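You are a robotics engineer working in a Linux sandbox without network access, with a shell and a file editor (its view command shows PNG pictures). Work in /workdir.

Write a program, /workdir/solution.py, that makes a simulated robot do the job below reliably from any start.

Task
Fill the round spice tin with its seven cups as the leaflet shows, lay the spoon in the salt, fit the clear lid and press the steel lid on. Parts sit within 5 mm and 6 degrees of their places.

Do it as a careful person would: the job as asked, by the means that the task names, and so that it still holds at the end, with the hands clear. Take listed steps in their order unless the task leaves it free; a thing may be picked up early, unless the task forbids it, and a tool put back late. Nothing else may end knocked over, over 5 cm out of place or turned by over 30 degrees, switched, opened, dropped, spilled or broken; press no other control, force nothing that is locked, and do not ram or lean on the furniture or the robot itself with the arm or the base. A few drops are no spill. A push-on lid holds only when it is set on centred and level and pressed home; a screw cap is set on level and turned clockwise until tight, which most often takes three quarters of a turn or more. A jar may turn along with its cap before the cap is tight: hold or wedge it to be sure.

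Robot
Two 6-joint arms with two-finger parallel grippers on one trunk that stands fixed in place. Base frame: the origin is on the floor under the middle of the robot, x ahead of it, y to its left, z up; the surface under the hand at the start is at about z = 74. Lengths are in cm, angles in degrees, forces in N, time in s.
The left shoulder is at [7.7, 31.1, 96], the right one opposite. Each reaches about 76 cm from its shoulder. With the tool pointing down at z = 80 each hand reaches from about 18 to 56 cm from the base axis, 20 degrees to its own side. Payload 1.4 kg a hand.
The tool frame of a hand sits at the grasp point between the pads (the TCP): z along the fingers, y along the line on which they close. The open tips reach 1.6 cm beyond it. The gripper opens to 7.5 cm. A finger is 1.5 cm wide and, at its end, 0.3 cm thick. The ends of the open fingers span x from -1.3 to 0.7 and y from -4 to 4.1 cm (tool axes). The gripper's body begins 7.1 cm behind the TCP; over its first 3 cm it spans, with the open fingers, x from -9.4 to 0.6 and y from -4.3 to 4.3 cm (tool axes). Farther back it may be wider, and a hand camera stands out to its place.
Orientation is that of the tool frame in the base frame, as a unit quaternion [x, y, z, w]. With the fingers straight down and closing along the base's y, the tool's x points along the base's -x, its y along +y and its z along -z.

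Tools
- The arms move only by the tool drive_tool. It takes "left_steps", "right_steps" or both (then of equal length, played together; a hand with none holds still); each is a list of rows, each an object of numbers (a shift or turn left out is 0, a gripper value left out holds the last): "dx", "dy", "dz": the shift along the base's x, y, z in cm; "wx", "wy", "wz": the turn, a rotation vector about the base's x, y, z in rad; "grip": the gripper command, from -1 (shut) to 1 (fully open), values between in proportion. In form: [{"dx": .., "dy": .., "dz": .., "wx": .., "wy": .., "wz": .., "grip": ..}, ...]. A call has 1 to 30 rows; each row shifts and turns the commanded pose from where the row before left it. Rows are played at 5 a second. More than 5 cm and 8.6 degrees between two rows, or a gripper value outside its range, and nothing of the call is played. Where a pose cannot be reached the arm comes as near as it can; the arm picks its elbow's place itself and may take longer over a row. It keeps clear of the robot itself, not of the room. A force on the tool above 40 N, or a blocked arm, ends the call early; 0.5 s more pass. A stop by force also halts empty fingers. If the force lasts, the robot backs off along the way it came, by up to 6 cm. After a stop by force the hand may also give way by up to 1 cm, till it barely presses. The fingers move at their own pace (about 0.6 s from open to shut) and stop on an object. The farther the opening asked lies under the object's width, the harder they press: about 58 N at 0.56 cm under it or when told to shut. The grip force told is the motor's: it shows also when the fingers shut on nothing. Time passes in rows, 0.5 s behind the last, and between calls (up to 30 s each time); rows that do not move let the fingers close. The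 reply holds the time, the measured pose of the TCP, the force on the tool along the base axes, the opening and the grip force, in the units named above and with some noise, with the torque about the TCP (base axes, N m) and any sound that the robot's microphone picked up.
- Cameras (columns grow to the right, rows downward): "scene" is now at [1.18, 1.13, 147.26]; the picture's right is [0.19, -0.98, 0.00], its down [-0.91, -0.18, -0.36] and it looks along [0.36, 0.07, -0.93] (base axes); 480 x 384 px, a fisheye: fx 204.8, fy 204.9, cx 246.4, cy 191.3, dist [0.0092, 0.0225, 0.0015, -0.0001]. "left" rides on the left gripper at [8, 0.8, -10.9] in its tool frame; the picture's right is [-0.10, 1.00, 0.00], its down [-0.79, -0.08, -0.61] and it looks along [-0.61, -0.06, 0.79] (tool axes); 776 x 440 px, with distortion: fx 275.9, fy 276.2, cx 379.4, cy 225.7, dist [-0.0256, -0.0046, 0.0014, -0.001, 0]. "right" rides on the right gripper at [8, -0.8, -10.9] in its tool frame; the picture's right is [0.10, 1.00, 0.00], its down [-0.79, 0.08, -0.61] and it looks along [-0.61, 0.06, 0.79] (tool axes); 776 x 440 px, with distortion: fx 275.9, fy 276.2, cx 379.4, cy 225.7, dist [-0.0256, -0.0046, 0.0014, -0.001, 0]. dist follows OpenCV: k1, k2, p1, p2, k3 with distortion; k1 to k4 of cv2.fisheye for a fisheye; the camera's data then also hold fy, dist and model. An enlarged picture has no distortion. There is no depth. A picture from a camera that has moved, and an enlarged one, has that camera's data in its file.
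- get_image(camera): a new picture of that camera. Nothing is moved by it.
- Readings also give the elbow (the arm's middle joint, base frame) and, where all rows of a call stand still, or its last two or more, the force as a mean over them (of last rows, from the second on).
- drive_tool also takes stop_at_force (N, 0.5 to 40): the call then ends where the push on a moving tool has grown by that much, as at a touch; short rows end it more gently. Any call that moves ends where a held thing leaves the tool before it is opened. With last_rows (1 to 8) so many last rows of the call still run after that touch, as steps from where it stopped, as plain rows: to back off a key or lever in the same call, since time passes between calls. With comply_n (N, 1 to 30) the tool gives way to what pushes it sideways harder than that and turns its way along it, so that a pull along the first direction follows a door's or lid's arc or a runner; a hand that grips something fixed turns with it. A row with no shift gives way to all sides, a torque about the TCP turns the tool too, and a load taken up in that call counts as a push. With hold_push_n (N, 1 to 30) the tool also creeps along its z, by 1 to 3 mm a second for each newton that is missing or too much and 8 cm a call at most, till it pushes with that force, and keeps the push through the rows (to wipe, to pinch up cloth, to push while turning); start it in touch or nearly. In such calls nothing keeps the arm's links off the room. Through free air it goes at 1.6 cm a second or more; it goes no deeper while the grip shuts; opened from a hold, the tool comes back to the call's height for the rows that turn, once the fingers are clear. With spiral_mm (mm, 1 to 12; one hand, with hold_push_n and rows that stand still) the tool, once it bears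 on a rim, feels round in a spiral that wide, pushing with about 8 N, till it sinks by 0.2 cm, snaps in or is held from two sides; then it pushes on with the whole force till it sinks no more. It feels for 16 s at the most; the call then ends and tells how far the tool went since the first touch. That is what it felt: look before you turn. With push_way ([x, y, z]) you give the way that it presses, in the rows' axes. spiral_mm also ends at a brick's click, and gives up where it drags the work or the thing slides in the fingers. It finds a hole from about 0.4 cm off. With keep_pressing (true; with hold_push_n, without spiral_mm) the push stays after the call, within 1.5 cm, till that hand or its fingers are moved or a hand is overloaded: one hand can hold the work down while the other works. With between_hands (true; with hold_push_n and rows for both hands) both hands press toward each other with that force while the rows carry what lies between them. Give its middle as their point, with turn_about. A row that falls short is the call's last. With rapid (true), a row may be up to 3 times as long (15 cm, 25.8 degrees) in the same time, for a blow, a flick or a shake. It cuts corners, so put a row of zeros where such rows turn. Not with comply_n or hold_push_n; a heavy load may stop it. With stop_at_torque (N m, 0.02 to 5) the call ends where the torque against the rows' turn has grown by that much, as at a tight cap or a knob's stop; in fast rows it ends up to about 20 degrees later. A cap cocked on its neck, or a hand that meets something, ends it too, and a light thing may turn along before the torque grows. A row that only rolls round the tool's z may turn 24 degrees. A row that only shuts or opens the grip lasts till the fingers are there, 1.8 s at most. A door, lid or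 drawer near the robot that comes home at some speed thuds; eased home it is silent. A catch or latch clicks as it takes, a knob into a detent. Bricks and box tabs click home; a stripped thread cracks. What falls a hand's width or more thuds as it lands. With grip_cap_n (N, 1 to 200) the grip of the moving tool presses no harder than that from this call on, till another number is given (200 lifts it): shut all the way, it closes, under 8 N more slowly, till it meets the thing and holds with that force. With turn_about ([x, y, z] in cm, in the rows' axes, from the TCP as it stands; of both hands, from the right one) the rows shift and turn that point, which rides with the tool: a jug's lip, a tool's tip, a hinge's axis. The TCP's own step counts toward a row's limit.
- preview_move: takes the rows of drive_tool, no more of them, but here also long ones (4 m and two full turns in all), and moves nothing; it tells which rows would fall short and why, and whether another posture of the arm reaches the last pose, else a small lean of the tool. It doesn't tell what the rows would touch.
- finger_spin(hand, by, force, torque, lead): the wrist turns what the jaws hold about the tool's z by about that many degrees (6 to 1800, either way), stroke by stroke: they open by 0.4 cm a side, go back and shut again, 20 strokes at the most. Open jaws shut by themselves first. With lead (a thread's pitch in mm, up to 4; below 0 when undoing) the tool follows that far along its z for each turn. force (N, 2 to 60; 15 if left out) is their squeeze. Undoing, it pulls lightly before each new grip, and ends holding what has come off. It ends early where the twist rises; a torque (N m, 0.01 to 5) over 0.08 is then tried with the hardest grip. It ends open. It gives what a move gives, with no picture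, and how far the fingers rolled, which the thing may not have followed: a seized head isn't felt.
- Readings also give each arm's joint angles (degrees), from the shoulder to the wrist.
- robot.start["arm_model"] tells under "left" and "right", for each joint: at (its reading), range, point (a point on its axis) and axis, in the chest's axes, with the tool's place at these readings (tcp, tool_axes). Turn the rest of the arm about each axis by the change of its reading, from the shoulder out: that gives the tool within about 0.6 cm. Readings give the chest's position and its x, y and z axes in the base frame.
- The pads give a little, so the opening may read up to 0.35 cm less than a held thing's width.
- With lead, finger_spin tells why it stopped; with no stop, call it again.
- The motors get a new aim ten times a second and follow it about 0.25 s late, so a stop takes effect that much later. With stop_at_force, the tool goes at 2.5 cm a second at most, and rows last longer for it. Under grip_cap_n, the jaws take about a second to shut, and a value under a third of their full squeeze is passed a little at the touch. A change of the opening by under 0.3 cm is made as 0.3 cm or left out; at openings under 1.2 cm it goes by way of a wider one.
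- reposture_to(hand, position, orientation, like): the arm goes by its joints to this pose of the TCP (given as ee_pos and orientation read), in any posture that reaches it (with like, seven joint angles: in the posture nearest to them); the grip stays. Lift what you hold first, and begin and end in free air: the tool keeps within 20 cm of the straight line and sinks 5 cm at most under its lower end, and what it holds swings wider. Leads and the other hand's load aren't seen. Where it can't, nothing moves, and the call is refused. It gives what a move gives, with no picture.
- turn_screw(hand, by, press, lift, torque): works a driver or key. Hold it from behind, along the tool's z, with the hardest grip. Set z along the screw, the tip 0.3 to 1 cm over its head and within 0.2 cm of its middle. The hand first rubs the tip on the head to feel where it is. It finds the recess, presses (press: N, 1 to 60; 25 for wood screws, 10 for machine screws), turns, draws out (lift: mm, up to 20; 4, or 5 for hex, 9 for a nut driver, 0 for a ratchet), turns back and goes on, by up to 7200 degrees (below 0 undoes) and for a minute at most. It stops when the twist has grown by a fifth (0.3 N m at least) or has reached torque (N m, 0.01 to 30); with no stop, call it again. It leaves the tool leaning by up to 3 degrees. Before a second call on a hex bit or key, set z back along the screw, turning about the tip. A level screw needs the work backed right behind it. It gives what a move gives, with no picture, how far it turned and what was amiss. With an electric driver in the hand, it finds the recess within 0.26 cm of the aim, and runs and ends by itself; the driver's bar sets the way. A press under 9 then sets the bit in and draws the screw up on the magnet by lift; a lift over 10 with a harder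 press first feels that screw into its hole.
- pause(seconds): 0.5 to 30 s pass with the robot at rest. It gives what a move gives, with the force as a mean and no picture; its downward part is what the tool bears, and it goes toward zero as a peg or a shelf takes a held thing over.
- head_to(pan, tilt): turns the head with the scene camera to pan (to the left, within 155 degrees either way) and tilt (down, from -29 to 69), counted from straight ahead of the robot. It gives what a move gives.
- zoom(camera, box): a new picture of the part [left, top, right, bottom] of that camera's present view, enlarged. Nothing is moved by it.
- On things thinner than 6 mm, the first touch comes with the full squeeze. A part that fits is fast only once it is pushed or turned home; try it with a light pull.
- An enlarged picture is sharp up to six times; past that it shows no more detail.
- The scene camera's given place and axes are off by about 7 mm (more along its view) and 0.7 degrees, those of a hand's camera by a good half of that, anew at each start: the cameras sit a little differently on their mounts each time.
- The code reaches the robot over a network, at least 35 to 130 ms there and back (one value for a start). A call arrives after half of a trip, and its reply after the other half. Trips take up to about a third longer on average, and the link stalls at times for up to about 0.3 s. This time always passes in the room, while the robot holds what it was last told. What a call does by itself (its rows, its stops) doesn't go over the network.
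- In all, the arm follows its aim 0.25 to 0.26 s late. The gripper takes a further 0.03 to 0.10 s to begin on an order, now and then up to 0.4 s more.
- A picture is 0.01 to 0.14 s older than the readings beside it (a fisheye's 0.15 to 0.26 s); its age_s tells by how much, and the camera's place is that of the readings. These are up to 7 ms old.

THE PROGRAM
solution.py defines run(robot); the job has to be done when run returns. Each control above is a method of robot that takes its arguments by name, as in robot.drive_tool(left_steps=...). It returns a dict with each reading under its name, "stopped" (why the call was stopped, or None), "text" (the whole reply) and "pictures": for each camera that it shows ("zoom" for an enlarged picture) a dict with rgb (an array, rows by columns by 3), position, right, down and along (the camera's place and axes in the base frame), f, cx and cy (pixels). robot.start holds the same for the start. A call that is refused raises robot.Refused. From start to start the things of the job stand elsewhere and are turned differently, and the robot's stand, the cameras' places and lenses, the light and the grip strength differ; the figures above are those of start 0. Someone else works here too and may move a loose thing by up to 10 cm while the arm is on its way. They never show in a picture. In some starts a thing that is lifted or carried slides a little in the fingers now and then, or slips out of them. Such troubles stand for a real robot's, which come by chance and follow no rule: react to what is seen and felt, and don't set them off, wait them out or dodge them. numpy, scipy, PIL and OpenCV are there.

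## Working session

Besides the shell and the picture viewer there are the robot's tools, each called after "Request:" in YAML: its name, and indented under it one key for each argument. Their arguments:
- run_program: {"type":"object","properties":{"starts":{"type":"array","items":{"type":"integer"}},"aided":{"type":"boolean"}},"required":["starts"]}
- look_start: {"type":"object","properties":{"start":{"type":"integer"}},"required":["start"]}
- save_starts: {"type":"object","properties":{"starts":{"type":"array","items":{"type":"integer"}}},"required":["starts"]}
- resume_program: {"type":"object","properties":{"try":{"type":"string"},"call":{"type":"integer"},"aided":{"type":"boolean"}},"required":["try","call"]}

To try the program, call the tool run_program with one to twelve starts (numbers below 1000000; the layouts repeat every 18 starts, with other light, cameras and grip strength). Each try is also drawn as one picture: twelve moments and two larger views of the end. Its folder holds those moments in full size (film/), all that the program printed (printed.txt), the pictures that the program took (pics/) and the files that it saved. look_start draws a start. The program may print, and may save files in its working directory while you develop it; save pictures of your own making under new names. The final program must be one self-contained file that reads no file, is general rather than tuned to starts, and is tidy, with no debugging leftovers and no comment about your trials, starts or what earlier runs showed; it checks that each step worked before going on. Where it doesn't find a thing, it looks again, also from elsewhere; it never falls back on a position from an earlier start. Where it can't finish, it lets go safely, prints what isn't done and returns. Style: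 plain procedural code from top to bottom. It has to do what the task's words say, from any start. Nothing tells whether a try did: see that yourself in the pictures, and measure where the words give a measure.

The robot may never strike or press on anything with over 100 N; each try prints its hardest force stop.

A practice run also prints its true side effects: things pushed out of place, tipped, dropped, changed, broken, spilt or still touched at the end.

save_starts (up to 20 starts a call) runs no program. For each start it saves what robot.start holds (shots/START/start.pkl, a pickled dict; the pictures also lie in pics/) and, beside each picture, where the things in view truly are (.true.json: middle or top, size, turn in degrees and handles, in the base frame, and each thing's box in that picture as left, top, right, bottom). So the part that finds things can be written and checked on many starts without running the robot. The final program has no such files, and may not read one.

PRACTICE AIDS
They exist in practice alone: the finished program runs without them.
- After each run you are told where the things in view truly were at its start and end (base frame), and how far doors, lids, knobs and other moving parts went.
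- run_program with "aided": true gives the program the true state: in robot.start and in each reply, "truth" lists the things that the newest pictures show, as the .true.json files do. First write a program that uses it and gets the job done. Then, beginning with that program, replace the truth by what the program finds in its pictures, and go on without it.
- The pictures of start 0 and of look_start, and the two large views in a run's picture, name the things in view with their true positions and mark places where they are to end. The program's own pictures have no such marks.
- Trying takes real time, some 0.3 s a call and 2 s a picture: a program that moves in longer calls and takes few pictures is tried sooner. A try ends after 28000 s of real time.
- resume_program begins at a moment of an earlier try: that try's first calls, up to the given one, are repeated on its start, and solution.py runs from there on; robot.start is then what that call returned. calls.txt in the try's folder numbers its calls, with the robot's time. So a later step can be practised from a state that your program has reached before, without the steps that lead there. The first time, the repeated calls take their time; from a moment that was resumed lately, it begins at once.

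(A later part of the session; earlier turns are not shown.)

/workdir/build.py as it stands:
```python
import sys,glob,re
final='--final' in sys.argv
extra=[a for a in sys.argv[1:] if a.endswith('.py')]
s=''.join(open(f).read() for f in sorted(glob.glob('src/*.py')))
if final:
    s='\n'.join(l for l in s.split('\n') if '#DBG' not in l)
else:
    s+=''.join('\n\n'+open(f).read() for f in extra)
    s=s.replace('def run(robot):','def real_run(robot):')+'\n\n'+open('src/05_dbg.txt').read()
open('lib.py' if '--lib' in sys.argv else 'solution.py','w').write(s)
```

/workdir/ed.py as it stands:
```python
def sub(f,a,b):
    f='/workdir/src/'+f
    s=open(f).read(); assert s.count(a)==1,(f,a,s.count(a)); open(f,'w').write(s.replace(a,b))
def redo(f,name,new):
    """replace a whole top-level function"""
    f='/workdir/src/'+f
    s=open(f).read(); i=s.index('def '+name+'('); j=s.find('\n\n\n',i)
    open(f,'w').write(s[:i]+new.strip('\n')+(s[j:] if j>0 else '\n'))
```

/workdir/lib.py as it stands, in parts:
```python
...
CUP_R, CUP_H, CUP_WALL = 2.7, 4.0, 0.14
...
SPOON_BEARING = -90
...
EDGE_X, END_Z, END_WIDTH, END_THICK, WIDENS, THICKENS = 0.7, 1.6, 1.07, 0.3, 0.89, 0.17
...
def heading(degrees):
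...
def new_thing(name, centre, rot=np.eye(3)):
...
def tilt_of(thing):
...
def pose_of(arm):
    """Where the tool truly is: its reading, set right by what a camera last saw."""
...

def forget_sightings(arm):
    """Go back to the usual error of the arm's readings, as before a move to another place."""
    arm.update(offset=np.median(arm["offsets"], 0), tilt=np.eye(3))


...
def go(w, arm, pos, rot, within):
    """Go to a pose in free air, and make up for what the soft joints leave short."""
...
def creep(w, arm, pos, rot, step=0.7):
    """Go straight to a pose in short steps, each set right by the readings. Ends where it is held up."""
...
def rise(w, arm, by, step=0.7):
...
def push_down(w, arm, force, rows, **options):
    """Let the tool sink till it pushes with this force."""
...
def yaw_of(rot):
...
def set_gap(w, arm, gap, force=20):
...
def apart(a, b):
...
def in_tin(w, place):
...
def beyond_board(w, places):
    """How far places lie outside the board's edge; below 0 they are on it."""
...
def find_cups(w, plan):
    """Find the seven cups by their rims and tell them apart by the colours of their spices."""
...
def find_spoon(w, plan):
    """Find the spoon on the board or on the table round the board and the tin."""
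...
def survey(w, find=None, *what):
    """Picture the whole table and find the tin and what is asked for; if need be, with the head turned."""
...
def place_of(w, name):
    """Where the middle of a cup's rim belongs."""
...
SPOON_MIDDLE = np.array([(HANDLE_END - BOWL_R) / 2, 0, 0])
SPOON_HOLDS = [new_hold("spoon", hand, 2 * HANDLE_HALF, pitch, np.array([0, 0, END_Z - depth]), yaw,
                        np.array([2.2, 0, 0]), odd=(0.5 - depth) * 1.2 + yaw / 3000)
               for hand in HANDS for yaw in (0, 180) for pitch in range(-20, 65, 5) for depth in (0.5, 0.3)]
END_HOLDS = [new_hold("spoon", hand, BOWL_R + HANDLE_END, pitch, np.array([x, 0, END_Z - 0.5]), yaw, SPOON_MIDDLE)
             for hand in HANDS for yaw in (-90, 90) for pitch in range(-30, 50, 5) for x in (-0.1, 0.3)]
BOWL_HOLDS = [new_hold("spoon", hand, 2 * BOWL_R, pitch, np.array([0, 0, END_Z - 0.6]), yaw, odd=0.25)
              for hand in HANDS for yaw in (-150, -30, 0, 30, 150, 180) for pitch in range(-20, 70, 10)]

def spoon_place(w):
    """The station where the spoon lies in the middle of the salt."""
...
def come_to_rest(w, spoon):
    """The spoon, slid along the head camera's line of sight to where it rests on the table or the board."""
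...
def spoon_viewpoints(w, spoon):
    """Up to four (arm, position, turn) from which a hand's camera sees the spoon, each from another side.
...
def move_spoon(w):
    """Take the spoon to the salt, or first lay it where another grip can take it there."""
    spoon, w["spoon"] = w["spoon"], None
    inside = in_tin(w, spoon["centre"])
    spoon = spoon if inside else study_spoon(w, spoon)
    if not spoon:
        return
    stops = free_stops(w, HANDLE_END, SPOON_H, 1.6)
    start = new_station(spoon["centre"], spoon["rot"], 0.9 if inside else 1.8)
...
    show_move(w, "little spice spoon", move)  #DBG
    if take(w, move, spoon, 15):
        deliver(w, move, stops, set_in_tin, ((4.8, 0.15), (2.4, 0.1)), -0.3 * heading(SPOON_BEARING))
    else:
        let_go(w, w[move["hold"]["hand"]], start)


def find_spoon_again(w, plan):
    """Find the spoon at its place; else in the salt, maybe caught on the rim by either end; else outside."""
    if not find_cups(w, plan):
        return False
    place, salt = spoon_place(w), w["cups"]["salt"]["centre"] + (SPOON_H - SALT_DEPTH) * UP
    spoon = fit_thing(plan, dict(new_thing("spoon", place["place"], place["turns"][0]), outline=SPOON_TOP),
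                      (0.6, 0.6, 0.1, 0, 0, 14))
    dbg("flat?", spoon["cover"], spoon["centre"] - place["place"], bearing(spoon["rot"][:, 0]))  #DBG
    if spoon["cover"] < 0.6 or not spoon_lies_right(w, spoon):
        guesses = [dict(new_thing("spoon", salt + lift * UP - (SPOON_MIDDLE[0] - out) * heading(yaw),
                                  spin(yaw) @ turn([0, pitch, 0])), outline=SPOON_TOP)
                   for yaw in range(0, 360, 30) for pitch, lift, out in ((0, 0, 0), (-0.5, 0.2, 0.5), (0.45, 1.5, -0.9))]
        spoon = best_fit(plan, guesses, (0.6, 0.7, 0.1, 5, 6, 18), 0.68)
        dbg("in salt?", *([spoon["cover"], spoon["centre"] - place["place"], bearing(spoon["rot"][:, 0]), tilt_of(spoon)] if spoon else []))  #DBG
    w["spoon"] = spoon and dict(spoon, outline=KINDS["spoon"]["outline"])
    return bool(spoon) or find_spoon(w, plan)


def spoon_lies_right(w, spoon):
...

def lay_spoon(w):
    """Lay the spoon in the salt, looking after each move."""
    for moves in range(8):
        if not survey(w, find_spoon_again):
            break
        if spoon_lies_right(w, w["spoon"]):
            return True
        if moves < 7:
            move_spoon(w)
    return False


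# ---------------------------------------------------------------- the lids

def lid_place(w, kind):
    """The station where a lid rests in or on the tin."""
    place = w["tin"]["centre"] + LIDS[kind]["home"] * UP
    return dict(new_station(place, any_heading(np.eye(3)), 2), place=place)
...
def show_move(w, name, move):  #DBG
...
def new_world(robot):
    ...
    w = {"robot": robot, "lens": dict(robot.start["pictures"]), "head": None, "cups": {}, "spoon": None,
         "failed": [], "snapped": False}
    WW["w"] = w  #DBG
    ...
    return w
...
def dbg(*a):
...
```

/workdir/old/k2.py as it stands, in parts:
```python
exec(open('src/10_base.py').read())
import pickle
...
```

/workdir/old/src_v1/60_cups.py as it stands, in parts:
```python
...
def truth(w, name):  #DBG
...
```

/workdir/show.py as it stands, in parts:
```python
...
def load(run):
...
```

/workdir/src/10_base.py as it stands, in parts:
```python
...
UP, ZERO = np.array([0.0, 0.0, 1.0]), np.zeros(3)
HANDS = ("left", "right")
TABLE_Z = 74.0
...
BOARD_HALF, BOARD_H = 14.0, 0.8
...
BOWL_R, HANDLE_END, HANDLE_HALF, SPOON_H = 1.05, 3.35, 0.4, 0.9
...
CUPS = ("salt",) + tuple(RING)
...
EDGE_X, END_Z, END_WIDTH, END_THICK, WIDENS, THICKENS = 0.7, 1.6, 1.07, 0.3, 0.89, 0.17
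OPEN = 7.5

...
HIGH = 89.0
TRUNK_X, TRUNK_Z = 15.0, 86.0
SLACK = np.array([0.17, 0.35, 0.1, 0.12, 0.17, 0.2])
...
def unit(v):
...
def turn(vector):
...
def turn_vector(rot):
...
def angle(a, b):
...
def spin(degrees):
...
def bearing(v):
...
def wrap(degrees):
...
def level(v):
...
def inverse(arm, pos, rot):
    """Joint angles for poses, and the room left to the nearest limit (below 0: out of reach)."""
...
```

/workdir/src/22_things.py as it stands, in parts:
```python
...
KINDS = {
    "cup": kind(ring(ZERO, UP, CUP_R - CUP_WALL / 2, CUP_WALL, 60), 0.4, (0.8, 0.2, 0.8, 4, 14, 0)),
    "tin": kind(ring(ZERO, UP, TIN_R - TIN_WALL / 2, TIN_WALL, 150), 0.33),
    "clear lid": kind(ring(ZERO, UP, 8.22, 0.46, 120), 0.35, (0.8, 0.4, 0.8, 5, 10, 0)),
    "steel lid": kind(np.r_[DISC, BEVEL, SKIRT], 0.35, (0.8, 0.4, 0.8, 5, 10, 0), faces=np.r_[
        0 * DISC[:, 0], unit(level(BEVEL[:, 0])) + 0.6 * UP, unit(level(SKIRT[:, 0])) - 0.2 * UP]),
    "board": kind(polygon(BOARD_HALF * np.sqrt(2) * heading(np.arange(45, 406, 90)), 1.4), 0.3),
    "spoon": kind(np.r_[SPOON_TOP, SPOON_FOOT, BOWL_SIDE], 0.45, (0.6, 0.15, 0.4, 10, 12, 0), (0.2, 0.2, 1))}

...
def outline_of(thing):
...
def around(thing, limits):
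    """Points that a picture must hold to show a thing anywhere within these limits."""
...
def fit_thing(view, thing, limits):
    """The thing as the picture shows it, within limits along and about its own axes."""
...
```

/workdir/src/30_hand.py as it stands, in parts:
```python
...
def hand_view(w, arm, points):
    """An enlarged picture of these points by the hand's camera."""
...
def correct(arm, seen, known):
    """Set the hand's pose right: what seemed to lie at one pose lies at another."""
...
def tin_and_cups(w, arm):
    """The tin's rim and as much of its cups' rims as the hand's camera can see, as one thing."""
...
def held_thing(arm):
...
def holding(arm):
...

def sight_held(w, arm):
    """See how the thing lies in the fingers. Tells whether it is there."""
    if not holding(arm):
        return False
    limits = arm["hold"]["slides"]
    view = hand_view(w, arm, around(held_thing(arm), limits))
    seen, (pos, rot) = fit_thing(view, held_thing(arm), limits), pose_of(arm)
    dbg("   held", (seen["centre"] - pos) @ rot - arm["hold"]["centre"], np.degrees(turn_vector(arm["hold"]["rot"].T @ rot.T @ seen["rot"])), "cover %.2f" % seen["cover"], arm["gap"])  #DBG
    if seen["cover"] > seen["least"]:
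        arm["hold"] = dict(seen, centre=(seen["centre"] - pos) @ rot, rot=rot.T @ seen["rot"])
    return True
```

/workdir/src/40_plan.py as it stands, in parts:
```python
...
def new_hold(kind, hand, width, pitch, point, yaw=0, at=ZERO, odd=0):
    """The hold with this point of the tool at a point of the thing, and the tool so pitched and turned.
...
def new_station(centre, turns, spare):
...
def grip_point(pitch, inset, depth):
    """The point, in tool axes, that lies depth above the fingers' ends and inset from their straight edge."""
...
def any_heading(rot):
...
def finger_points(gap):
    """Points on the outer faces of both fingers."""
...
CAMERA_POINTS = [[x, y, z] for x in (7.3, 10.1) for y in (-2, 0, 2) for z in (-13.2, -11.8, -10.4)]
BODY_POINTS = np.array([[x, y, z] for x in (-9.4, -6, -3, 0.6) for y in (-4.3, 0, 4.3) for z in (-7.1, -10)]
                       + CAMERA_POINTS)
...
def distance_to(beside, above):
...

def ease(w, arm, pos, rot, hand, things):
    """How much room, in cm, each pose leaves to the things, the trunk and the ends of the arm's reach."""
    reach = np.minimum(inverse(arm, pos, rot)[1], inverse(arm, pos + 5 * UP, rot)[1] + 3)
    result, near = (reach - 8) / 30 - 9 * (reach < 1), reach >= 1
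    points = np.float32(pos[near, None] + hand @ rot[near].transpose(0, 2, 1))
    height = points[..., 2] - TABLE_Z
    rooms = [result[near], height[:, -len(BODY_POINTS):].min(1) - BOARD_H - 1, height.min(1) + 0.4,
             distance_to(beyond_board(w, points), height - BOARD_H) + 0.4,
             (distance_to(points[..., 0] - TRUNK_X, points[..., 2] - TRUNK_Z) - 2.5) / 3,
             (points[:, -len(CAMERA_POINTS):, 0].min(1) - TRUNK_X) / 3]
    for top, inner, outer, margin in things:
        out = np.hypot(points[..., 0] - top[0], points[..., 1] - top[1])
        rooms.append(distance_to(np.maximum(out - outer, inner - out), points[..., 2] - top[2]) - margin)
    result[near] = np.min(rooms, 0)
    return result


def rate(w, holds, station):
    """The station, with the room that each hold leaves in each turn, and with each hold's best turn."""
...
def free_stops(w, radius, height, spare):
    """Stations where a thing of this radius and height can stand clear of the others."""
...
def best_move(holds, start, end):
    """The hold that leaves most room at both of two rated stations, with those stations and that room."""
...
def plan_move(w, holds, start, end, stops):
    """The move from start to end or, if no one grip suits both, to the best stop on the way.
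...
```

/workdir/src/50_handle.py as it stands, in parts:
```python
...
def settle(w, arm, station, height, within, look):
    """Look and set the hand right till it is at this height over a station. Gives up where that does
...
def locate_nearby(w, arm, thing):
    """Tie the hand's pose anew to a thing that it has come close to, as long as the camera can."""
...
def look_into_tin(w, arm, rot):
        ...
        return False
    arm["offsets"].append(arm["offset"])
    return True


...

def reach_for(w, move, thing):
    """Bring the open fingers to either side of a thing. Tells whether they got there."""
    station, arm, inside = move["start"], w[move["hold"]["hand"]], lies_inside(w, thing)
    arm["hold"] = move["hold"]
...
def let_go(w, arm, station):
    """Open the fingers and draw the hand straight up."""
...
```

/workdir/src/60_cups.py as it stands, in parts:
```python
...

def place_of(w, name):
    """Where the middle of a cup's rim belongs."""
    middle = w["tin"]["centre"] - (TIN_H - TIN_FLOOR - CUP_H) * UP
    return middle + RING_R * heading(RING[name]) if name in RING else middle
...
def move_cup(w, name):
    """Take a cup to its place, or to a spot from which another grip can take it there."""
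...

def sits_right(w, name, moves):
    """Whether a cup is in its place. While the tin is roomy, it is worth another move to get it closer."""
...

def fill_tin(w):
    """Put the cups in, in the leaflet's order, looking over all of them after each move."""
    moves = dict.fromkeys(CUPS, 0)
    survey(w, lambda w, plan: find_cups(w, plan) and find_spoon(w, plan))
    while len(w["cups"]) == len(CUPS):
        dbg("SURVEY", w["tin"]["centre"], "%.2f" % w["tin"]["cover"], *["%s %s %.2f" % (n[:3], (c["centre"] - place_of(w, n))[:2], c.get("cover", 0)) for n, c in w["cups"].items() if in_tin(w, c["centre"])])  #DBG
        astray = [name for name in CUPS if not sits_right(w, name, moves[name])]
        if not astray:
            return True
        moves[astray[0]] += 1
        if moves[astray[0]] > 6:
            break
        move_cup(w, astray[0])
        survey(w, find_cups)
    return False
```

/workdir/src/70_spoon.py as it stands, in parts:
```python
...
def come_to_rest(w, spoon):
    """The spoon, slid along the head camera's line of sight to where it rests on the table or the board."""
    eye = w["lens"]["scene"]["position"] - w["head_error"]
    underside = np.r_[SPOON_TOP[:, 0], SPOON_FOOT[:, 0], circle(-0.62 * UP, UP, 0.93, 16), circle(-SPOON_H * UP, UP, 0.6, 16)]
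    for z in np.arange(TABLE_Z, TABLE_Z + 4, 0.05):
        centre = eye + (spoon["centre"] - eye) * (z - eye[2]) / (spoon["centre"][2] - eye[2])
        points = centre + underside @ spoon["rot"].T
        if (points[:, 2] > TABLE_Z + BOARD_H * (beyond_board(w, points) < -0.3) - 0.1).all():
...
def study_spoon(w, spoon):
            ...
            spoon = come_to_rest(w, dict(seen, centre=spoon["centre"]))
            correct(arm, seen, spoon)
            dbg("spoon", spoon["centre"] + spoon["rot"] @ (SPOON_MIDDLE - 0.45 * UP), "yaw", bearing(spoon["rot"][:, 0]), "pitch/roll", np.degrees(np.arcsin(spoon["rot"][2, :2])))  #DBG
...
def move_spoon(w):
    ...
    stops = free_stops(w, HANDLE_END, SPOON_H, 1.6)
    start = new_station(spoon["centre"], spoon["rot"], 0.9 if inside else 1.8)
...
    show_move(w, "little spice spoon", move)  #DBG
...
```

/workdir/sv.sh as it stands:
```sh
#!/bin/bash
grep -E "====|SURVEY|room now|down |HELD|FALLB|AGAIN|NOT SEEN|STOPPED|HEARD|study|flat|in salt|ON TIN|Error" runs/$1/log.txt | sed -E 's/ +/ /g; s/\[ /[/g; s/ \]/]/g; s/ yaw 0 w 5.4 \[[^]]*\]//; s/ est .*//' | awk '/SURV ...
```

```bash
cd /workdir && python3 - <<'E'
from ed import *
redo('40_plan.py','ease','''
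def ease(w, arm, pos, rot, hand, things):
    """How much room, in cm, each pose leaves to the things, the trunk and the ends of the arm's reach.
    The camera must also stay where the trunk doesn't block its view."""
    error = usual_offset(arm)
    reach = np.minimum(inverse(arm, pos - error, rot)[1], inverse(arm, pos - error + 5 * UP, rot)[1] + 3)
    result, near = (reach - 8) / 30 - 9 * (reach < 1), reach >= 1
    points = np.float32(pos[near, None] + hand @ rot[near].transpose(0, 2, 1))
    height, ahead = points[..., 2] - TABLE_Z, points[..., 0] - error[0] - TRUNK_X
    rooms = [result[near], height[:, -len(BODY_POINTS):].min(1) - BOARD_H - 1, height.min(1) + 0.4,
             distance_to(beyond_board(w, points), height - BOARD_H) + 0.4,
             (distance_to(ahead, height - TRUNK_H) - 1.8) / 3, (ahead[:, -len(CAMERA_POINTS):].min(1) + 1.5) / 3]
    for top, inner, outer, margin in things:
        out = np.hypot(points[..., 0] - top[0], points[..., 1] - top[1])
        rooms.append(distance_to(np.maximum(out - outer, inner - out), points[..., 2] - top[2]) - margin)
    result[near] = np.min(rooms, 0)
    return result
''')
sub('10_base.py','TRUNK_X, TRUNK_Z = 15.0, 86.0','TRUNK_X, TRUNK_H = 15.0, 12.0')
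sub('24_motion.py','''def forget_sightings(arm):''','''def usual_offset(arm):
    return np.median(arm["offsets"], 0)


def forget_sightings(arm):''')
sub('24_motion.py','offset=np.median(arm["offsets"], 0)','offset=usual_offset(arm)')
sub('70_spoon.py','yaw, odd=0.25)','yaw, odd=0.35)')
sub('70_spoon.py','for pitch in range(-20, 70, 10)]','for pitch in range(-40, 50, 10)]')
sub('70_spoon.py','for pitch in range(-20, 65, 5) for depth','for pitch in range(-35, 50, 5) for depth')
sub('70_spoon.py','''    move = plan_move(w, SPOON_HOLDS + BOWL_HOLDS + END_HOLDS * (tilt_of(spoon) > 15), start, spoon_place(w), stops)
''','''    awkward = tilt_of(spoon) > 20 or rate(w, SPOON_HOLDS, start)["room"].max() < 0.15
    move = plan_move(w, SPOON_HOLDS + (END_HOLDS + BOWL_HOLDS) * int(awkward), start, spoon_place(w), stops)
''')
E
cat > t18.py <<'E'
from lib import *
import pickle,time,sys
from multiprocessing import Pool
ROT={4:(-11,-6),10:(-15,0),15:(-10,6),2:(6,-56),6:(-8,54),9:(9,-27),13:(9,-5)}
def nm(m): h=m['hold']; return '%s%s y%d p%d %.2f'%(h['hand'][0],'E' if h['width']>3 else 'B' if h['width']>2 else '',round(wrap(yaw_of(h['rot'].T))),round(np.degrees(np.arcsin(-h['rot'][0,2]))),m['room'])
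def job(a):
    s,w=a
    w['failed']=[]; t=w['T']['little spice spoon']; p,r=ROT.get(s%18,(0,0)); t0=time.time()
    for h in HANDS: w[h]['offsets']=[level(w['tin']['centre']-w['T']['round spice tin']['centre'])]
    w['cups']={n:new_thing('cup',place_of(w,n)) for n in CUPS}
    sp=dict(w['spoon'],rot=spin(t['yaw'])@turn([0,-np.radians(p),0])@turn([np.radians(r),0,0])); w['spoon']=None
    sp=come_to_rest(w,sp); o=[' '.join('%s%d/%d'%(a['hand'][0],round(wrap(yaw_of(r)-t['yaw'])),round(angle(r[:,2],-UP))) for a,p,r in spoon_viewpoints(w,sp))]
    for k in range(3):
        stops=free_stops(w,HANDLE_END,SPOON_H,1.6); start=new_station(sp['centre'],sp['rot'],1.8)
        awk=tilt_of(sp)>20 or rate(w,SPOON_HOLDS,start)['room'].max()<0.15
        m=plan_move(w,SPOON_HOLDS+(END_HOLDS+BOWL_HOLDS)*int(awk),start,spoon_place(w),stops)
        o.append(nm(m))
        if 'place' in m['end']:
            o.append(str([round(float(rate(w,[m['hold']],dict(m['end'],centre=m['end']['place']+z*UP))['room'][0]),2) for z in (.2,.4)])); break
        sp=new_thing('spoon',m['end']['centre'],m['end']['rot'])
    return ' '.join(map(str,(s,t['tilt'],' > '.join(o),'%.0fs'%(time.time()-t0))))
W=[a for a in sorted(pickle.load(open('/tmp/worlds.pkl','rb')),key=lambda a:a[0]%18) if len(sys.argv)<2 or str(a[0]%18) in sys.argv[1:]]
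print('\n'.join(Pool(2).map(job,W)))
E
python3 build.py --lib && time python3 t18.py
```

```text
0 0 r0/30 r180/15 l140/30 r-40/30 > r y-180 p-5 0.46 > [0.47, 0.47] 0s
1 0 l0/30 r-180/30 r-140/30 l140/30 > r y-180 p10 0.27 > [0.29, 0.31] 0s
20 59 l-180/30 l-140/30 l140/30 r-60/35 > lE y90 p45 0.58 > l y0 p45 0.33 > [0.33, 0.33] 13s
2 59 l-180/30 l-140/30 l140/30 r-60/35 > lE y90 p30 0.47 > l y0 p45 0.33 > [0.33, 0.33] 12s
3 0 l0/30 r-180/30 r140/30 l40/30 > l y0 p30 0.31 > [0.31, 0.31] 0s
4 14 l0/30 r-180/30 r-140/30 l40/30 > r y-180 p-5 0.46 > [0.47, 0.47] 0s
5 0 l0/30 l-40/30 l40/30 r120/40 > l y0 p25 0.50 > r y-180 p0 0.38 > [0.37, 0.36] 6s
24 55 l0/30 r40/30 l-40/30 r120/30 > rB y-30 p40 -0.06 > r y0 p30 0.20 > [0.2, 0.2] 13s
6 55 l0/30 r40/30 l-40/30 r120/30 > rB y-30 p40 0.09 > r y0 p30 0.20 > [0.2, 0.2] 14s
7 0 r-180/30 l20/30 l140/30 r-140/30 > r y-180 p0 0.40 > [0.4, 0.44] 0s
9 31 l0/30 l-160/30 r40/30 r-40/25 > rE y90 p30 0.60 > r y-180 p5 0.34 > [0.34, 0.39] 16s
10 15 r-160/25 l100/40 l-80/30 > rB y-180 p-30 0.17 > l y0 p40 0.19 > [0.32, 0.32] 22s
11 0 l-180/30 l0/25 l40/30 r-140/30 > l y0 p25 0.28 > [0.3, 0.31] 0s
12 0 l40/35 r-20/40 r-180/20 l100/30 > rE y-90 p-20 -0.07 > r y-180 p0 0.40 > [0.4, 0.44] 12s
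13 12 l0/30 l-160/30 r40/30 r-40/30 > l y-180 p10 0.40 > r y-180 p10 0.19 > [0.18, 0.17] 6s
14 0 l0/30 r-180/30 l40/30 r140/30 > r y-180 p-5 0.45 > [0.44, 0.43] 0s
15 13 l0/30 r-180/30 r140/30 l40/30 > r y-180 p10 0.27 > [0.29, 0.31] 0s
16 0 r0/30 l-180/30 l-140/30 r-40/30 > l y0 p-5 0.58 > r y-180 p0 0.40 > [0.4, 0.44] 5s
17 0 l0/30 r-180/30 r-140/30 l40/30 > r y-180 p-5 0.46 > [0.47, 0.47] 0s
real	1m3.566s
user	2m0.132s
sys	0m0.084s
```

```bash
cd /workdir && cat > t36.py <<'E'
import re,glob,sys,numpy as np,collections
C=collections.defaultdict(list); odd=[]
for f in sorted(sum([glob.glob(f'runs/{p}*/log.txt') for p in sys.argv[1:]],[])):
    k=None
    for l in open(f):
        t=re.sub(r"^\s*[\d.]+ v\d+\s+","",l).strip()
        if t.startswith('===='): k='cup' if ' cup' in t else t.split()[1]
        elif t.startswith('held'):
            c=float(t.split('cover')[1].split()[0]); C[k].append(c)
            v=[np.array(x.split(),float) for x in re.findall(r'\[([^]]*)\]',t)]
            if (k=='cup' and c<0.65) or np.abs(v[0]).max()>0.45 or np.abs(v[1]).max()>7: odd.append(f[5:16]+' '+k+' '+re.sub(' +',' ',l.strip()))
for k,v in C.items(): print(k,len(v),np.percentile(v,[0,5,25,50,90]).round(2))
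print('\n'.join(odd))
E
python3 t36.py 025
```

```text
cup 386 [0.28 0.78 0.89 0.92 0.95]
little 20 [0.43 0.44 0.48 0.48 0.5 ]
clear 20 [0.71 0.73 0.75 0.82 0.84]
spice 12 [0.79 0.8  0.82 0.83 0.89]
025_start27 cup 141.8 v22 held [ 0.27 -0.01 -0.13] [ 1.31 -8.81 -0. ] cover 0.94 5.21
025_start29 cup 599.6 v107 held [ 0.13 -0.04 0.3 ] [-2.25 6.61 0. ] cover 0.28 5.57
025_start29 cup 603.1 v109 held [-0.44 0.1 -0.11] [-4.32 10.42 0. ] cover 0.35 5.57
025_start29 cup 607.6 v111 held [-0.66 -0.01 -0.33] [0.09 9.4 0. ] cover 1.00 5.57
025_start29 cup 610.6 v113 held [-0.63 -0.07 -0.28] [ -0.71 -10.68 0. ] cover 0.31 5.57
025_start29 cup 615.1 v115 held [-0.19 0.07 0.49] [-0.25 0.63 -0. ] cover 0.83 5.57
025_start29 cup 620.5 v116 held [ 0.02 -0.01 0.05] [-2.21 -0.08 0. ] cover 0.43 5.57
025_start29 cup 622.8 v117 held [0.01 0.03 0.08] [-1.46 0.31 0. ] cover 0.52 5.57
025_start29 cup 784.1 v143 held [-0.55 -0.03 -0.45] [ 0.37 -9.26 0. ] cover 0.30 5.38
025_start29 cup 789.9 v145 held [-0.63 -0.12 0.01] [ 3.21 -9.62 -0. ] cover 0.38 5.38
025_start29 cup 794.4 v147 held [-0.92 -0.03 0.29] [0.29 9.82 0. ] cover 0.87 5.24
025_start29 cup 796.3 v149 held [-0.06 -0.01 -0.04] [-4.61 -0.7 -0. ] cover 0.39 5.24
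025_start29 cup 799.4 v150 held [-0.13 0.01 0.35] [ 0.24 0.48 -0. ] cover 0.59 5.24
025_start29 cup 804.8 v151 held [-0.01 0.04 -0.03] [ 3.06 1.48 -0. ] cover 0.31 5.24
025_start37 cup 1091.4 v168 held [ 0.6 -0.11 -0.27] [ 4.96 -9.71 0. ] cover 0.66 5.34
025_start37 cup 1172.2 v182 held [ 0.39 -0.07 -0.28] [ 4.96 -13.68 -0. ] cover 0.95 5.34
025_start37 cup 1318.9 v204 held [ 0.41 -0.05 -0.03] [ 5.2 -12.37 -0. ] cover 0.94 5.34
025_start40 cup 69.0 v7 held [-0.43 0.08 0.18] [ 2.17 1.33 -0. ] cover 0.46 5.26
025_start41 cup 277.8 v46 held [-0.1 0.06 0.19] [ -5.19 -16.15 0. ] cover 0.64 5.38
025_start41 cup 433.5 v71 held [-0.52 -0.1 0.53] [-5.11 6.6 0. ] cover 0.41 5.43
025_start41 cup 436.1 v73 held [ 0.5 0.25 -0.55] [-5.19 1.12 -0. ] cover 0.98 5.43
025_start41 spice 1883.6 v276 held [0.33 0. 0.88] [ 0.18 0.03 -0. ] cover 0.81 1.90
```

```bash
cd /workdir && python3 - <<'E'
from ed import *
# kinds
redo('22_things.py','kind','''
def kind(outline, least, least_held=0, slides=None, turns=(1, 1, 0), faces=ZERO):
    """least, least_held: the share of the outline that a picture must bear out. slides: how far the
    thing may move in the fingers, along and about its axes. turns: how well a turn about each axis
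    shows. faces: the side from which each point of the outline shows."""
    return {"outline": outline, "least": least, "least_held": least_held, "slides": np.array(slides),
            "turns": np.array(turns), "faces": faces}
''')
sub('22_things.py','60), 0.4, (0.8, 0.2, 0.8, 4, 14, 0))','60), 0.4, 0.7, (0.8, 0.2, 0.8, 5, 14, 0))')
sub('22_things.py','120), 0.35, (0.8','120), 0.35, 0.5, (0.8')
sub('22_things.py','SKIRT], 0.35, (0.8','SKIRT], 0.35, 0.5, (0.8')
sub('22_things.py','0.45, (0.6, 0.15, 0.4, 10, 12, 0), (0.2, 0.2, 1))','0.42, 0.38, (0.6, 0.15, 0.4, 10, 12, 0), (0.4, 0.4, 1))')
redo('30_hand.py','sight_held','''
def sight_held(w, arm):
    """See how the thing lies in the fingers, if need be by a wider search. Tells whether it is there."""
    if not holding(arm):
        return False
    for limits in (arm["hold"]["slides"], 2 * arm["hold"]["slides"]):
        view = hand_view(w, arm, around(held_thing(arm), limits))
        seen, (pos, rot) = fit_thing(view, held_thing(arm), limits), pose_of(arm)
        dbg("   held", (seen["centre"] - pos) @ rot - arm["hold"]["centre"], np.degrees(turn_vector(arm["hold"]["rot"].T @ rot.T @ seen["rot"])), "cover %.2f" % seen["cover"], arm["gap"])  #DBG
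        if seen["cover"] > seen["least_held"]:
            arm["hold"] = dict(seen, centre=(seen["centre"] - pos) @ rot, rot=rot.T @ seen["rot"])
            break
    return True
''')
# touch
sub('50_handle.py','''def reach_for(w, move, thing):
    """Bring the open fingers to either side of a thing. Tells whether they got there."""
''','''def feel_ground(w, arm, thing):
    """A small thing's picture tells its distance poorly. Touch the ground beside it with the open
    fingers, and set the hand's pose right along the line of sight."""
    pos, rot = pose_of(arm)
    sight = unit(thing["centre"] - pos - rot @ arm["eye"])
    push_down(w, arm, 2, 16)
    pos, rot = pose_of(arm)
    tips = pos + finger_points(arm["gap"]) @ rot.T
    error = min(((tips[:, 2] - TABLE_Z - BOARD_H * (beyond_board(w, tips) < edge)).min() for edge in (-0.4, 0.4)), key=abs)
    dbg("FELT", error, (sight * sight[2] + 0.1 * UP) / (sight[2] ** 2 + 0.1), w["reply"][arm["hand"] + "_ft_force"])  #DBG
    if abs(error) < 1.3:
        arm["offset"] = arm["offset"] - error * (sight * sight[2] + 0.1 * UP) / (sight[2] ** 2 + 0.1)
    rise(w, arm, 1.0, 0.5)


def reach_for(w, move, thing):
    """Bring the open fingers to either side of a thing. Tells whether they got there."""
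''')
sub('50_handle.py','''    arm["offsets"].append(arm["offset"])
    creep(w, arm, pos, rot)
''','''    if station.get("by_touch"):
        feel_ground(w, arm, thing)
        go(w, arm, pos + 0.6 * UP, rot, 0.08)
    arm["offsets"].append(arm["offset"])
    creep(w, arm, pos, rot)
''')
sub('70_spoon.py','''    start = new_station(spoon["centre"], spoon["rot"], 0.9 if inside else 1.8)
''','''    start = dict(new_station(spoon["centre"], spoon["rot"], 0.9 if inside else 1.8), by_touch=not inside)
''')
sub('70_spoon.py','''    """The spoon, slid along the head camera's line of sight to where it rests on the table or the board."""
    eye = w["lens"]["scene"]["position"] - w["head_error"]
''','''    """The spoon, slid along the head camera's line of sight to where it rests on the table or the board.
    Away from the board's edge it lies flat."""
    eye, on_board = w["lens"]["scene"]["position"] - w["head_error"], beyond_board(w, outline_of(spoon)[:, 0]) < 0
    if tilt_of(spoon) < 16 and on_board.all() == on_board.any():
        spoon = dict(spoon, rot=spin(bearing(spoon["rot"][:, 0])))
''')
sub('70_spoon.py','correct(arm, seen, spoon)','correct(arm, dict(seen, rot=spoon["rot"]), spoon)')
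# slide
sub('60_cups.py','''

def place_of(w, name):''','''SLIDE_HOLDS = [new_hold("cup", hand, SPREAD, pitch, grip_point(pitch, 0.8 - pitch / 57, 0.7))
               for hand in HANDS for pitch in range(10, 60, 5)]


def place_of(w, name):''')
sub('10_base.py','OPEN = 7.5','OPEN, SPREAD = 7.5, 3.95')
redo('60_cups.py','sits_right','''
def slide_cup(w, name):
    """Slide a cup in the tin the last few millimetres, with the fingertips spread just inside its rim."""
    cup = w["cups"].pop(name)
    start = rate(w, SLIDE_HOLDS, new_station(cup["centre"], any_heading(np.eye(3)), 0))
    move = best_move(SLIDE_HOLDS, dict(start, spare=-1.0), dict(start, centre=place_of(w, name)))
    show_move(w, name + " cup", move)  #DBG
    arm, w["cups"][name] = w[move["hold"]["hand"]], cup
    reached = reach_for(w, move, cup)
    del w["cups"][name]
    if reached:
        set_gap(w, arm, SPREAD)
        truth(w)  #DBG
        settle(w, arm, move["end"], 0, 0.06, lambda height: locate_nearby(w, arm, tin_and_cups(w, arm)))
        set_gap(w, arm, SPREAD - 1.0)
    let_go(w, arm, start)


def stands_within(w, name, distance):
    cup = w["cups"][name]
    return tilt_of(cup) < 6 and apart(cup["centre"], place_of(w, name)) < distance
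''')
redo('60_cups.py','fill_tin','''
def fill_tin(w):
    """Put the cups in, in the leaflet's order, looking over all of them after each move."""
    moves, slides = dict.fromkeys(CUPS, 0), dict.fromkeys(CUPS, 0)
    survey(w, lambda w, plan: find_cups(w, plan) and find_spoon(w, plan))
    while len(w["cups"]) == len(CUPS):
        dbg("SURVEY", w["tin"]["centre"], "%.2f" % w["tin"]["cover"], *["%s %s %.2f" % (n[:3], (c["centre"] - place_of(w, n))[:2], c.get("cover", 0)) for n, c in w["cups"].items() if in_tin(w, c["centre"])])  #DBG
        name = next((name for name in CUPS if not stands_within(w, name, 0.27 if slides[name] < 2 else 0.45)), None)
        if not name:
            return True
        if slides[name] == 5 or moves[name] == 6:
            break
        if stands_within(w, name, 2.0):
            slides[name] += 1
            slide_cup(w, name)
        else:
            moves[name] += 1
            move_cup(w, name)
        survey(w, find_cups)
    return False
''')
E
python3 build.py; ./sv.sh 025_start27 70 1 230 | grep -E "SURVEY|====" | cut -c1-210 | sed -n '1,4p;20,32p'
```

```text
 15.4 v1 SURVEY [49.92 -6.96 80.8] 0.73
 15.4 v1 ==== salt cup right pitch 15 room 0.60 [42.34 6.24 78.4] 127 -> [49.92 -6.96 78.6] 30 TIN
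 106.7 v17 SURVEY [49.91 -6.95 80.8] 0.74 sal [0.01 0.1] 0.60
 106.7 v17 ==== fennel cup left pitch 45 room 0.60 [63.3 14.07 78.4] -15 -> [33.32 -1.48 78.] -50 STOP
 644.0 v103 ==== coriander cup left pitch 15 room 0.60 [52.35 37.97 78.4] 10 -> [33.3 -9.5 78.] -55 STOP
 711.6 v110 SURVEY [49.88 -6.94 80.8] 0.81 sal [-0.02 0.11] 0.60 fen [0.07 0.02] 0.73 chi [0.07 0.1] 0.96 tur [0.05 -0.02] 0.88 cum [-0.06 -0.02] 0.96
 711.6 v110 ==== coriander cup right pitch 5 room 0.31 [33.26 -9.48 78.] 35 -> [47.01 -11.91 78.6] 55 TIN
 803.5 v129 SURVEY [49.84 -6.93 80.8] 0.86 sal [0.01 0.1] 0.58 fen [0.08 0.03] 0.73 chi [0.08 0.1] 0.95 tur [0.07 -0.] 0.86 cum [-0.04 -0.02] 0.98 cor [0.06 0.02] 0.83
 803.5 v129 ==== mustard cup left pitch 15 room 0.60 [34.47 37.91 78.4] 15 -> [33.28 -5.51 78.] -50 STOP
 867.3 v134 SURVEY [49.85 -6.94 80.8] 0.88 sal [0. 0.09] 0.57 fen [0.07 0.02] 0.73 chi [0.08 0.1] 0.96 tur [0.06 -0.01] 0.87 cum [-0.05 -0.01] 0.98 cor [0.05 0.03] 0.84
 867.3 v134 ==== mustard cup right pitch 10 room 0.22 [33.23 -5.72 78.] 40 -> [44.12 -6.94 78.6] 0 TIN
 920.0 v140 SURVEY [49.85 -6.93 80.8] 0.85 sal [-0. 0.08] 0.57 fen [0.07 0.01] 0.74 chi [0.06 0.11] 0.96 tur [0.05 -0.02] 0.87 cum [-0.05 -0.02] 0.98 cor [0.04 0.01] 0.83
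 920.0 v140 ==== mustard cup right pitch 10 room 0.22 [32.88 -7.63 78.] 40 -> [44.12 -6.93 78.6] 0 TIN
 996.0 v156 SURVEY [49.84 -6.94 80.8] 0.86 sal [0.01 0.1] 0.56 fen [0.08 0.02] 0.80 chi [0.08 0.09] 0.95 tur [0.07 -0.01] 0.88 cum [-0.04 -0.01] 0.98 cor [0.06 0.02] 0.80 mus [-0.07 0.14] 0.74
1029.3 v158 ==== little spice spoon right pitch 25 yaw 90 w 4.4 [0.3 1.15 1.1] room 0.45 [31.15 14.58 75.] 46 -> [33.25 -5.52 74.9] -50 STOP
1149.1 v165 ==== little spice spoon left pitch 40 yaw 0 w 0.8 [1.69 0. -0.31] room 0.32 [33.59 -5.26 74.85] -53 -> [49.83 -5.69 77.35] -90 TIN
1216.8 v178 ==== clear inner lid right pitch 15 yaw 0 w 2.0 [0.16 0. 2.18] room 0.60 [42.09 -55.49 74.98] -35 -> [49.81 -6.94 78.7] 30 TIN
```

```bash
cd /workdir && awk '$1>1175 && $1<1218' runs/025_start27/log.txt | sed -E 's/ +/ /g; s/ tin \[[^]]*\]$//' | cut -c1-150 | tail -48
```

```text
1179.0 v171 held [-0.06 -0.01 0.1 ] [-1.63 -0.08 0. ] cover 0.48 0.73
1179.0 v171 room now 0.44 short 0.15 -90.00
1180.8 v171 go 1 [0.09 0.26 0.13] 0.28
1182.0 v171 creep [0.01 0.06 0.14] [ 1.3 -2.1 1.3]
1183.1 v171 creep [-0.16 -0.31 0.17] [-6.1 3.6 0.7]
1184.3 v171 creep [ 0.13 -0.22 0.48] [-0.9 0.1 -1.2]
1185.2 v171 creep [-0.05 0.07 0.04] [-5.8 4.6 -0.3]
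1185.2 v172 fix [-0.12 -0.02 -0. ] [-0.47 -0.12 1.57] cover 0.77
1185.2 v173 held [-0.05 -0. 0.06] [-0.49 -0. 0. ] cover 0.48 0.73
1185.2 v173 stage 4.80 0.22 est [49.68 -5.59 82.1 ]
1185.2 v173 truth [49.67 -5.28 82.15] 1 -88.00
1186.7 v173 go 1 [-0.13 -0.04 0.07] 0.14
1186.7 v174 fix [-0.15 -0.16 -0.05] [ 0.18 0. -0.29] cover 0.74
1186.7 v175 held [ 0. -0. -0.01] [0.07 0.09 0. ] cover 0.51 0.73
1186.7 v175 stage 4.80 0.15 est [49.82 -5.53 82.02]
1186.7 v175 truth [49.81 -5.28 82.05] 1 -90.00
1186.7 v175 go 0 [0.02 0.14 0. ] 0.14
1188.3 v175 creep [ 0.05 -0.18 0.4 ] [-0.1 -1.1 1.2]
1189.5 v175 creep [ 0.08 -0.03 0.39] [0.9 0.7 1. ]
1189.5 v175 stage 2.40 0.18 est [49.75 -5.36 79.36]
1189.5 v175 truth [49.81 -4.98 79.45] 1 -90.00
1190.4 v175 go 1 [0.05 0.04 0.18] 0.10
1190.4 v176 fix [0.14 0.14 0. ] [-0.06 0.07 -0.01] cover 0.75
1190.4 v176 stage 2.40 0.12 est [49.88 -5.31 79.56]
1190.4 v176 truth [49.81 -5.08 79.65] 1 -90.00
1191.7 v176 creep [-0.02 -0.09 0.09] [0. 1. 0.1]
1192.6 v176 creep [-0.04 0.16 -0.08] [-8.5 6.1 0.9]
1193.6 v176 creep [-0.04 -0.03 0.07] [ 0.3 -0.1 1.2]
1194.5 v176 creep [ 0.14 -0.09 0.33] [-3.1 1.5 0.5]
1195.5 v176 creep [ 0.06 -0.02 0.13] [-2.9 0.7 0.7]
1195.5 v176 stage 0.15 0.08 est [49.76 -5.66 77.38]
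1195.5 v176 truth [49.79 -5.28 77.45] 1 -89.00
1195.5 v176 down [-0.06 0.02 -0.13] est [49.76 -5.66 77.38]
1195.5 v176 truth [49.79 -5.28 77.45] 1 -89.00
1197.2 v176 gap 1.50 1.54 0.10 [-1.6, 1.9, 0.8]
1197.2 v176 truth [49.89 -5.38 77.35] 0 -89.00
1198.4 v176 creep [-0.03 -0.09 0.11] [ 6.3 -3.6 -1.6]
1199.3 v176 creep [ 0.01 -0.02 -0.01] [ 3.5 -0.9 -1.5]
1200.3 v176 creep [-0.05 -0.16 0.06] [ 8.7 -5.4 -2.2]
1201.4 v176 creep [0.09 0.08 0.18] [ 1.6 -1.6 -1. ]
1202.6 v176 creep [-0.13 -0.09 -0.06] [ 0.3 -0.7 -0.9]
1203.8 v176 creep [ 0.08 0.02 -0.01] [-0.4 0.5 -0.7]
1204.9 v176 creep [-0.09 0.01 -0.19] [ 0.9 -0.7 -1.1]
1204.9 v176 truth [49.89 -5.38 77.35] 0 -89.00
1216.8 v176 gap 7.50 7.48 0.10 [0.1, -0.3, 0.2]
1216.8 v177 cups [0.16 0.11 0.05 0.15 0.09 0.07 0.17] [4 5 0 1 2 3 6] [0.64 0.83 0.95 0.94 0.99 0.94 0.75] [ 0.14 -0.05 0.01]
1216.8 v177 flat? 0.69 [-0.03 0.15 -0.01] -88.73
1216.8 v178 ==== clear inner lid right pitch 15 yaw 0 w 2.0 [0.16 0. 2.18] room 0.60 [ 42.09 -55.49 74.98] -35 -> [49.81 -6.94 78.7 ] 30 TIN
```

```bash
cd /workdir && python3 - <<'E'
from ed import *
redo('60_cups.py','slide_cup','''
def slide_cup(w, name):
    """Slide a cup in the tin the last few millimetres, with the fingertips spread just inside its rim
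    and, if the spoon lies in it, to either side of that."""
    cup, turns = w["cups"].pop(name), any_heading(np.eye(3))
    if w["spoon"] and apart(w["spoon"]["centre"], cup["centre"]) < CUP_R:
        turns = turns[np.abs(turns[:, :, 0] @ w["spoon"]["rot"][:, 0]) > 0.92]
    start = rate(w, SLIDE_HOLDS, new_station(cup["centre"], turns, 0))
    move = best_move(SLIDE_HOLDS, dict(start, spare=-1.0), dict(start, centre=place_of(w, name)))
    show_move(w, name + " cup", move)  #DBG
    arm, w["cups"][name] = w[move["hold"]["hand"]], cup
    w["slides"][name] += 1
    reached = reach_for(w, move, cup)
    del w["cups"][name]
    if reached:
        set_gap(w, arm, SPREAD)
        truth(w)  #DBG
        settle(w, arm, move["end"], 0, 0.06, lambda height: locate_nearby(w, arm, tin_and_cups(w, arm)))
        set_gap(w, arm, SPREAD - 1.0)
    let_go(w, arm, start)
''')
redo('60_cups.py','fill_tin','''
def first_astray(w):
    """The first cup that isn't in its place; one that is barely so is worth two slides."""
    dbg("SURVEY", w["tin"]["centre"], "%.2f" % w["tin"]["cover"], *["%s %s %.2f" % (n[:3], (c["centre"] - place_of(w, n))[:2], c.get("cover", 0)) for n, c in w["cups"].items() if in_tin(w, c["centre"])])  #DBG
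    return next((name for name in CUPS if not stands_within(w, name, 0.27 if w["slides"][name] < 2 else 0.45)), None)


def fill_tin(w):
    """Put the cups in, in the leaflet's order, looking over all of them after each move."""
    moves = dict.fromkeys(CUPS, 0)
    survey(w, lambda w, plan: find_cups(w, plan) and find_spoon(w, plan))
    while len(w["cups"]) == len(CUPS):
        name = first_astray(w)
        if not name:
            return True
        moves[name] += 1
        if moves[name] > 8:
            break
        if stands_within(w, name, 2.0):
            slide_cup(w, name)
        else:
            move_cup(w, name)
        survey(w, find_cups)
    return False
''')
redo('70_spoon.py','spoon_lies_right','''
def lies_right(spoon, under):
    """Whether the spoon lies level, turned as the leaflet shows, and centred on the thing under it."""
    middle = spoon["centre"] + spoon["rot"] @ SPOON_MIDDLE
    return (apart(middle, under["centre"]) < 0.42 and tilt_of(spoon) < 12
            and abs(wrap(bearing(spoon["rot"][:, 0]) - SPOON_BEARING)) < 6)
''')
sub('70_spoon.py','not spoon_lies_right(w, spoon):','not lies_right(spoon, w["cups"]["salt"]):')
redo('70_spoon.py','lay_spoon','''
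def lay_spoon(w):
    """Lay the spoon in the salt, looking after each move, and slide back any cup that this has pushed."""
    for moves_left in range(10, -1, -1):
        if not survey(w, find_spoon_again):
            break
        astray = first_astray(w)
        if not astray and lies_right(w["spoon"], w["tin"]):
            return True
        if not moves_left:
            break
        if astray and lies_right(w["spoon"], w["cups"]["salt"]):
            slide_cup(w, astray)
        else:
            move_spoon(w)
    return False
''')
sub('70_spoon.py','-0.3 * heading(SPOON_BEARING)','-0.2 * heading(SPOON_BEARING)')
sub('90_run.py','''"failed": [], "snapped": False}''','''"failed": [], "slides": dict.fromkeys(CUPS, 0), "snapped": False}''')
E
sed -i 's/====|SURVEY|/====|FELT|SURVEY|/' sv.sh
python3 build.py; python3 build.py --lib; cat > t37.py <<'E'
from lib import *
import pickle
for s,w in sorted(pickle.load(open('/tmp/worlds.pkl','rb')),key=lambda a:a[0]%18)[::2]:
    o=[]
    for n in CUPS:
        w['cups']={m:new_thing('cup',place_of(w,m)) for m in CUPS if m!=n}
        st=rate(w,SLIDE_HOLDS,new_station(place_of(w,n),any_heading(np.eye(3)),0)); m=best_move(SLIDE_HOLDS,st,st); h=m['hold']
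        o.append('%s %s%d %.2f'%(n[:3],h['hand'][0],round(np.degrees(np.arcsin(-h['rot'][0,2]))),m['room']))
    print(s,*o,sep=' | ')
for h in SLIDE_HOLDS[:10]:
    P=(finger_points(SPREAD)-h['centre'])@h['rot']
    # dense finger surface
    D=np.array([[x,SPREAD/2+END_THICK+THICKENS*b,END_Z-b] for b in np.arange(0,2,.02) for x in np.linspace(EDGE_X,EDGE_X-END_WIDTH-WIDENS*b,30)])
    P=(D-h['centre'])@h['rot']; P=P[P[:,2]<0]
    print(round(np.degrees(np.arcsin(-h['rot'][0,2]))),'x %.2f %.2f'%(P[:,0].min(),P[:,0].max()),'deep %.2f'%P[:,2].min(),'r %.2f %.2f'%(np.hypot(P[:,0],P[:,1])[P[:,0]<0].max(),np.hypot(P[:,0],P[:,1])[P[:,0]>0].max()))
E
python3 t37.py
```

```text
0 | sal r15 0.60 | fen r10 0.57 | chi r25 0.57 | tur r25 0.57 | cum r25 0.57 | cor r15 0.60 | mus r15 0.60
20 | sal l30 0.60 | fen l20 0.50 | chi r35 0.40 | tur r35 0.41 | cum r35 0.39 | cor r15 0.53 | mus r15 0.50
3 | sal l15 0.60 | fen l15 0.60 | chi r25 0.57 | tur l25 0.57 | cum r15 0.60 | cor r15 0.60 | mus l15 0.60
5 | sal r15 0.60 | fen r35 0.56 | chi r25 0.56 | tur r25 0.57 | cum r25 0.52 | cor r15 0.60 | mus r15 0.60
6 | sal r15 0.60 | fen r15 0.60 | chi r25 0.57 | tur r25 0.57 | cum r25 0.57 | cor r15 0.60 | mus r15 0.60
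9 | sal r15 0.60 | fen r25 0.52 | chi r25 0.57 | tur r25 0.57 | cum r25 0.52 | cor r15 0.60 | mus r15 0.60
11 | sal l15 0.60 | fen l15 0.60 | chi r25 0.57 | tur r25 0.57 | cum r10 0.57 | cor r15 0.60 | mus l15 0.60
13 | sal r20 0.60 | fen r35 0.56 | chi r30 0.54 | tur r30 0.54 | cum r35 0.56 | cor r15 0.60 | mus r15 0.60
15 | sal r15 0.60 | fen r25 0.52 | chi r25 0.57 | tur r25 0.57 | cum r30 0.54 | cor r15 0.60 | mus r15 0.60
17 | sal r15 0.60 | fen r15 0.60 | chi r25 0.57 | tur r25 0.57 | cum r25 0.57 | cor r15 0.60 | mus r15 0.60
10 x -0.76 0.82 deep -0.81 r 2.53 2.50
15 x -0.74 0.79 deep -0.84 r 2.53 2.48
20 x -0.73 0.77 deep -0.85 r 2.54 2.46
25 x -0.72 0.76 deep -0.85 r 2.54 2.45
30 x -0.72 0.75 deep -0.84 r 2.54 2.43
35 x -0.71 0.75 deep -0.81 r 2.54 2.42
40 x -0.71 0.75 deep -0.76 r 2.54 2.40
45 x -0.71 0.70 deep -0.71 r 2.55 2.38
50 x -0.70 0.57 deep -0.64 r 2.54 2.35
55 x -0.71 0.48 deep -0.56 r 2.54 2.34
```

```bash
cd /workdir && cat > x10.py <<'E'
_fa = first_astray
def first_astray(w):
    name = _fa(w)
    if sum(w["slides"].values()) < 3 and sum(in_tin(w, c["centre"]) for c in w["cups"].values()) == 7:
        return name or max(CUPS, key=lambda n: apart(w["cups"][n]["centre"], place_of(w, n)) - w["slides"][n])
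    return name
E
python3 build.py x10.py
```

```text
(no output)
```

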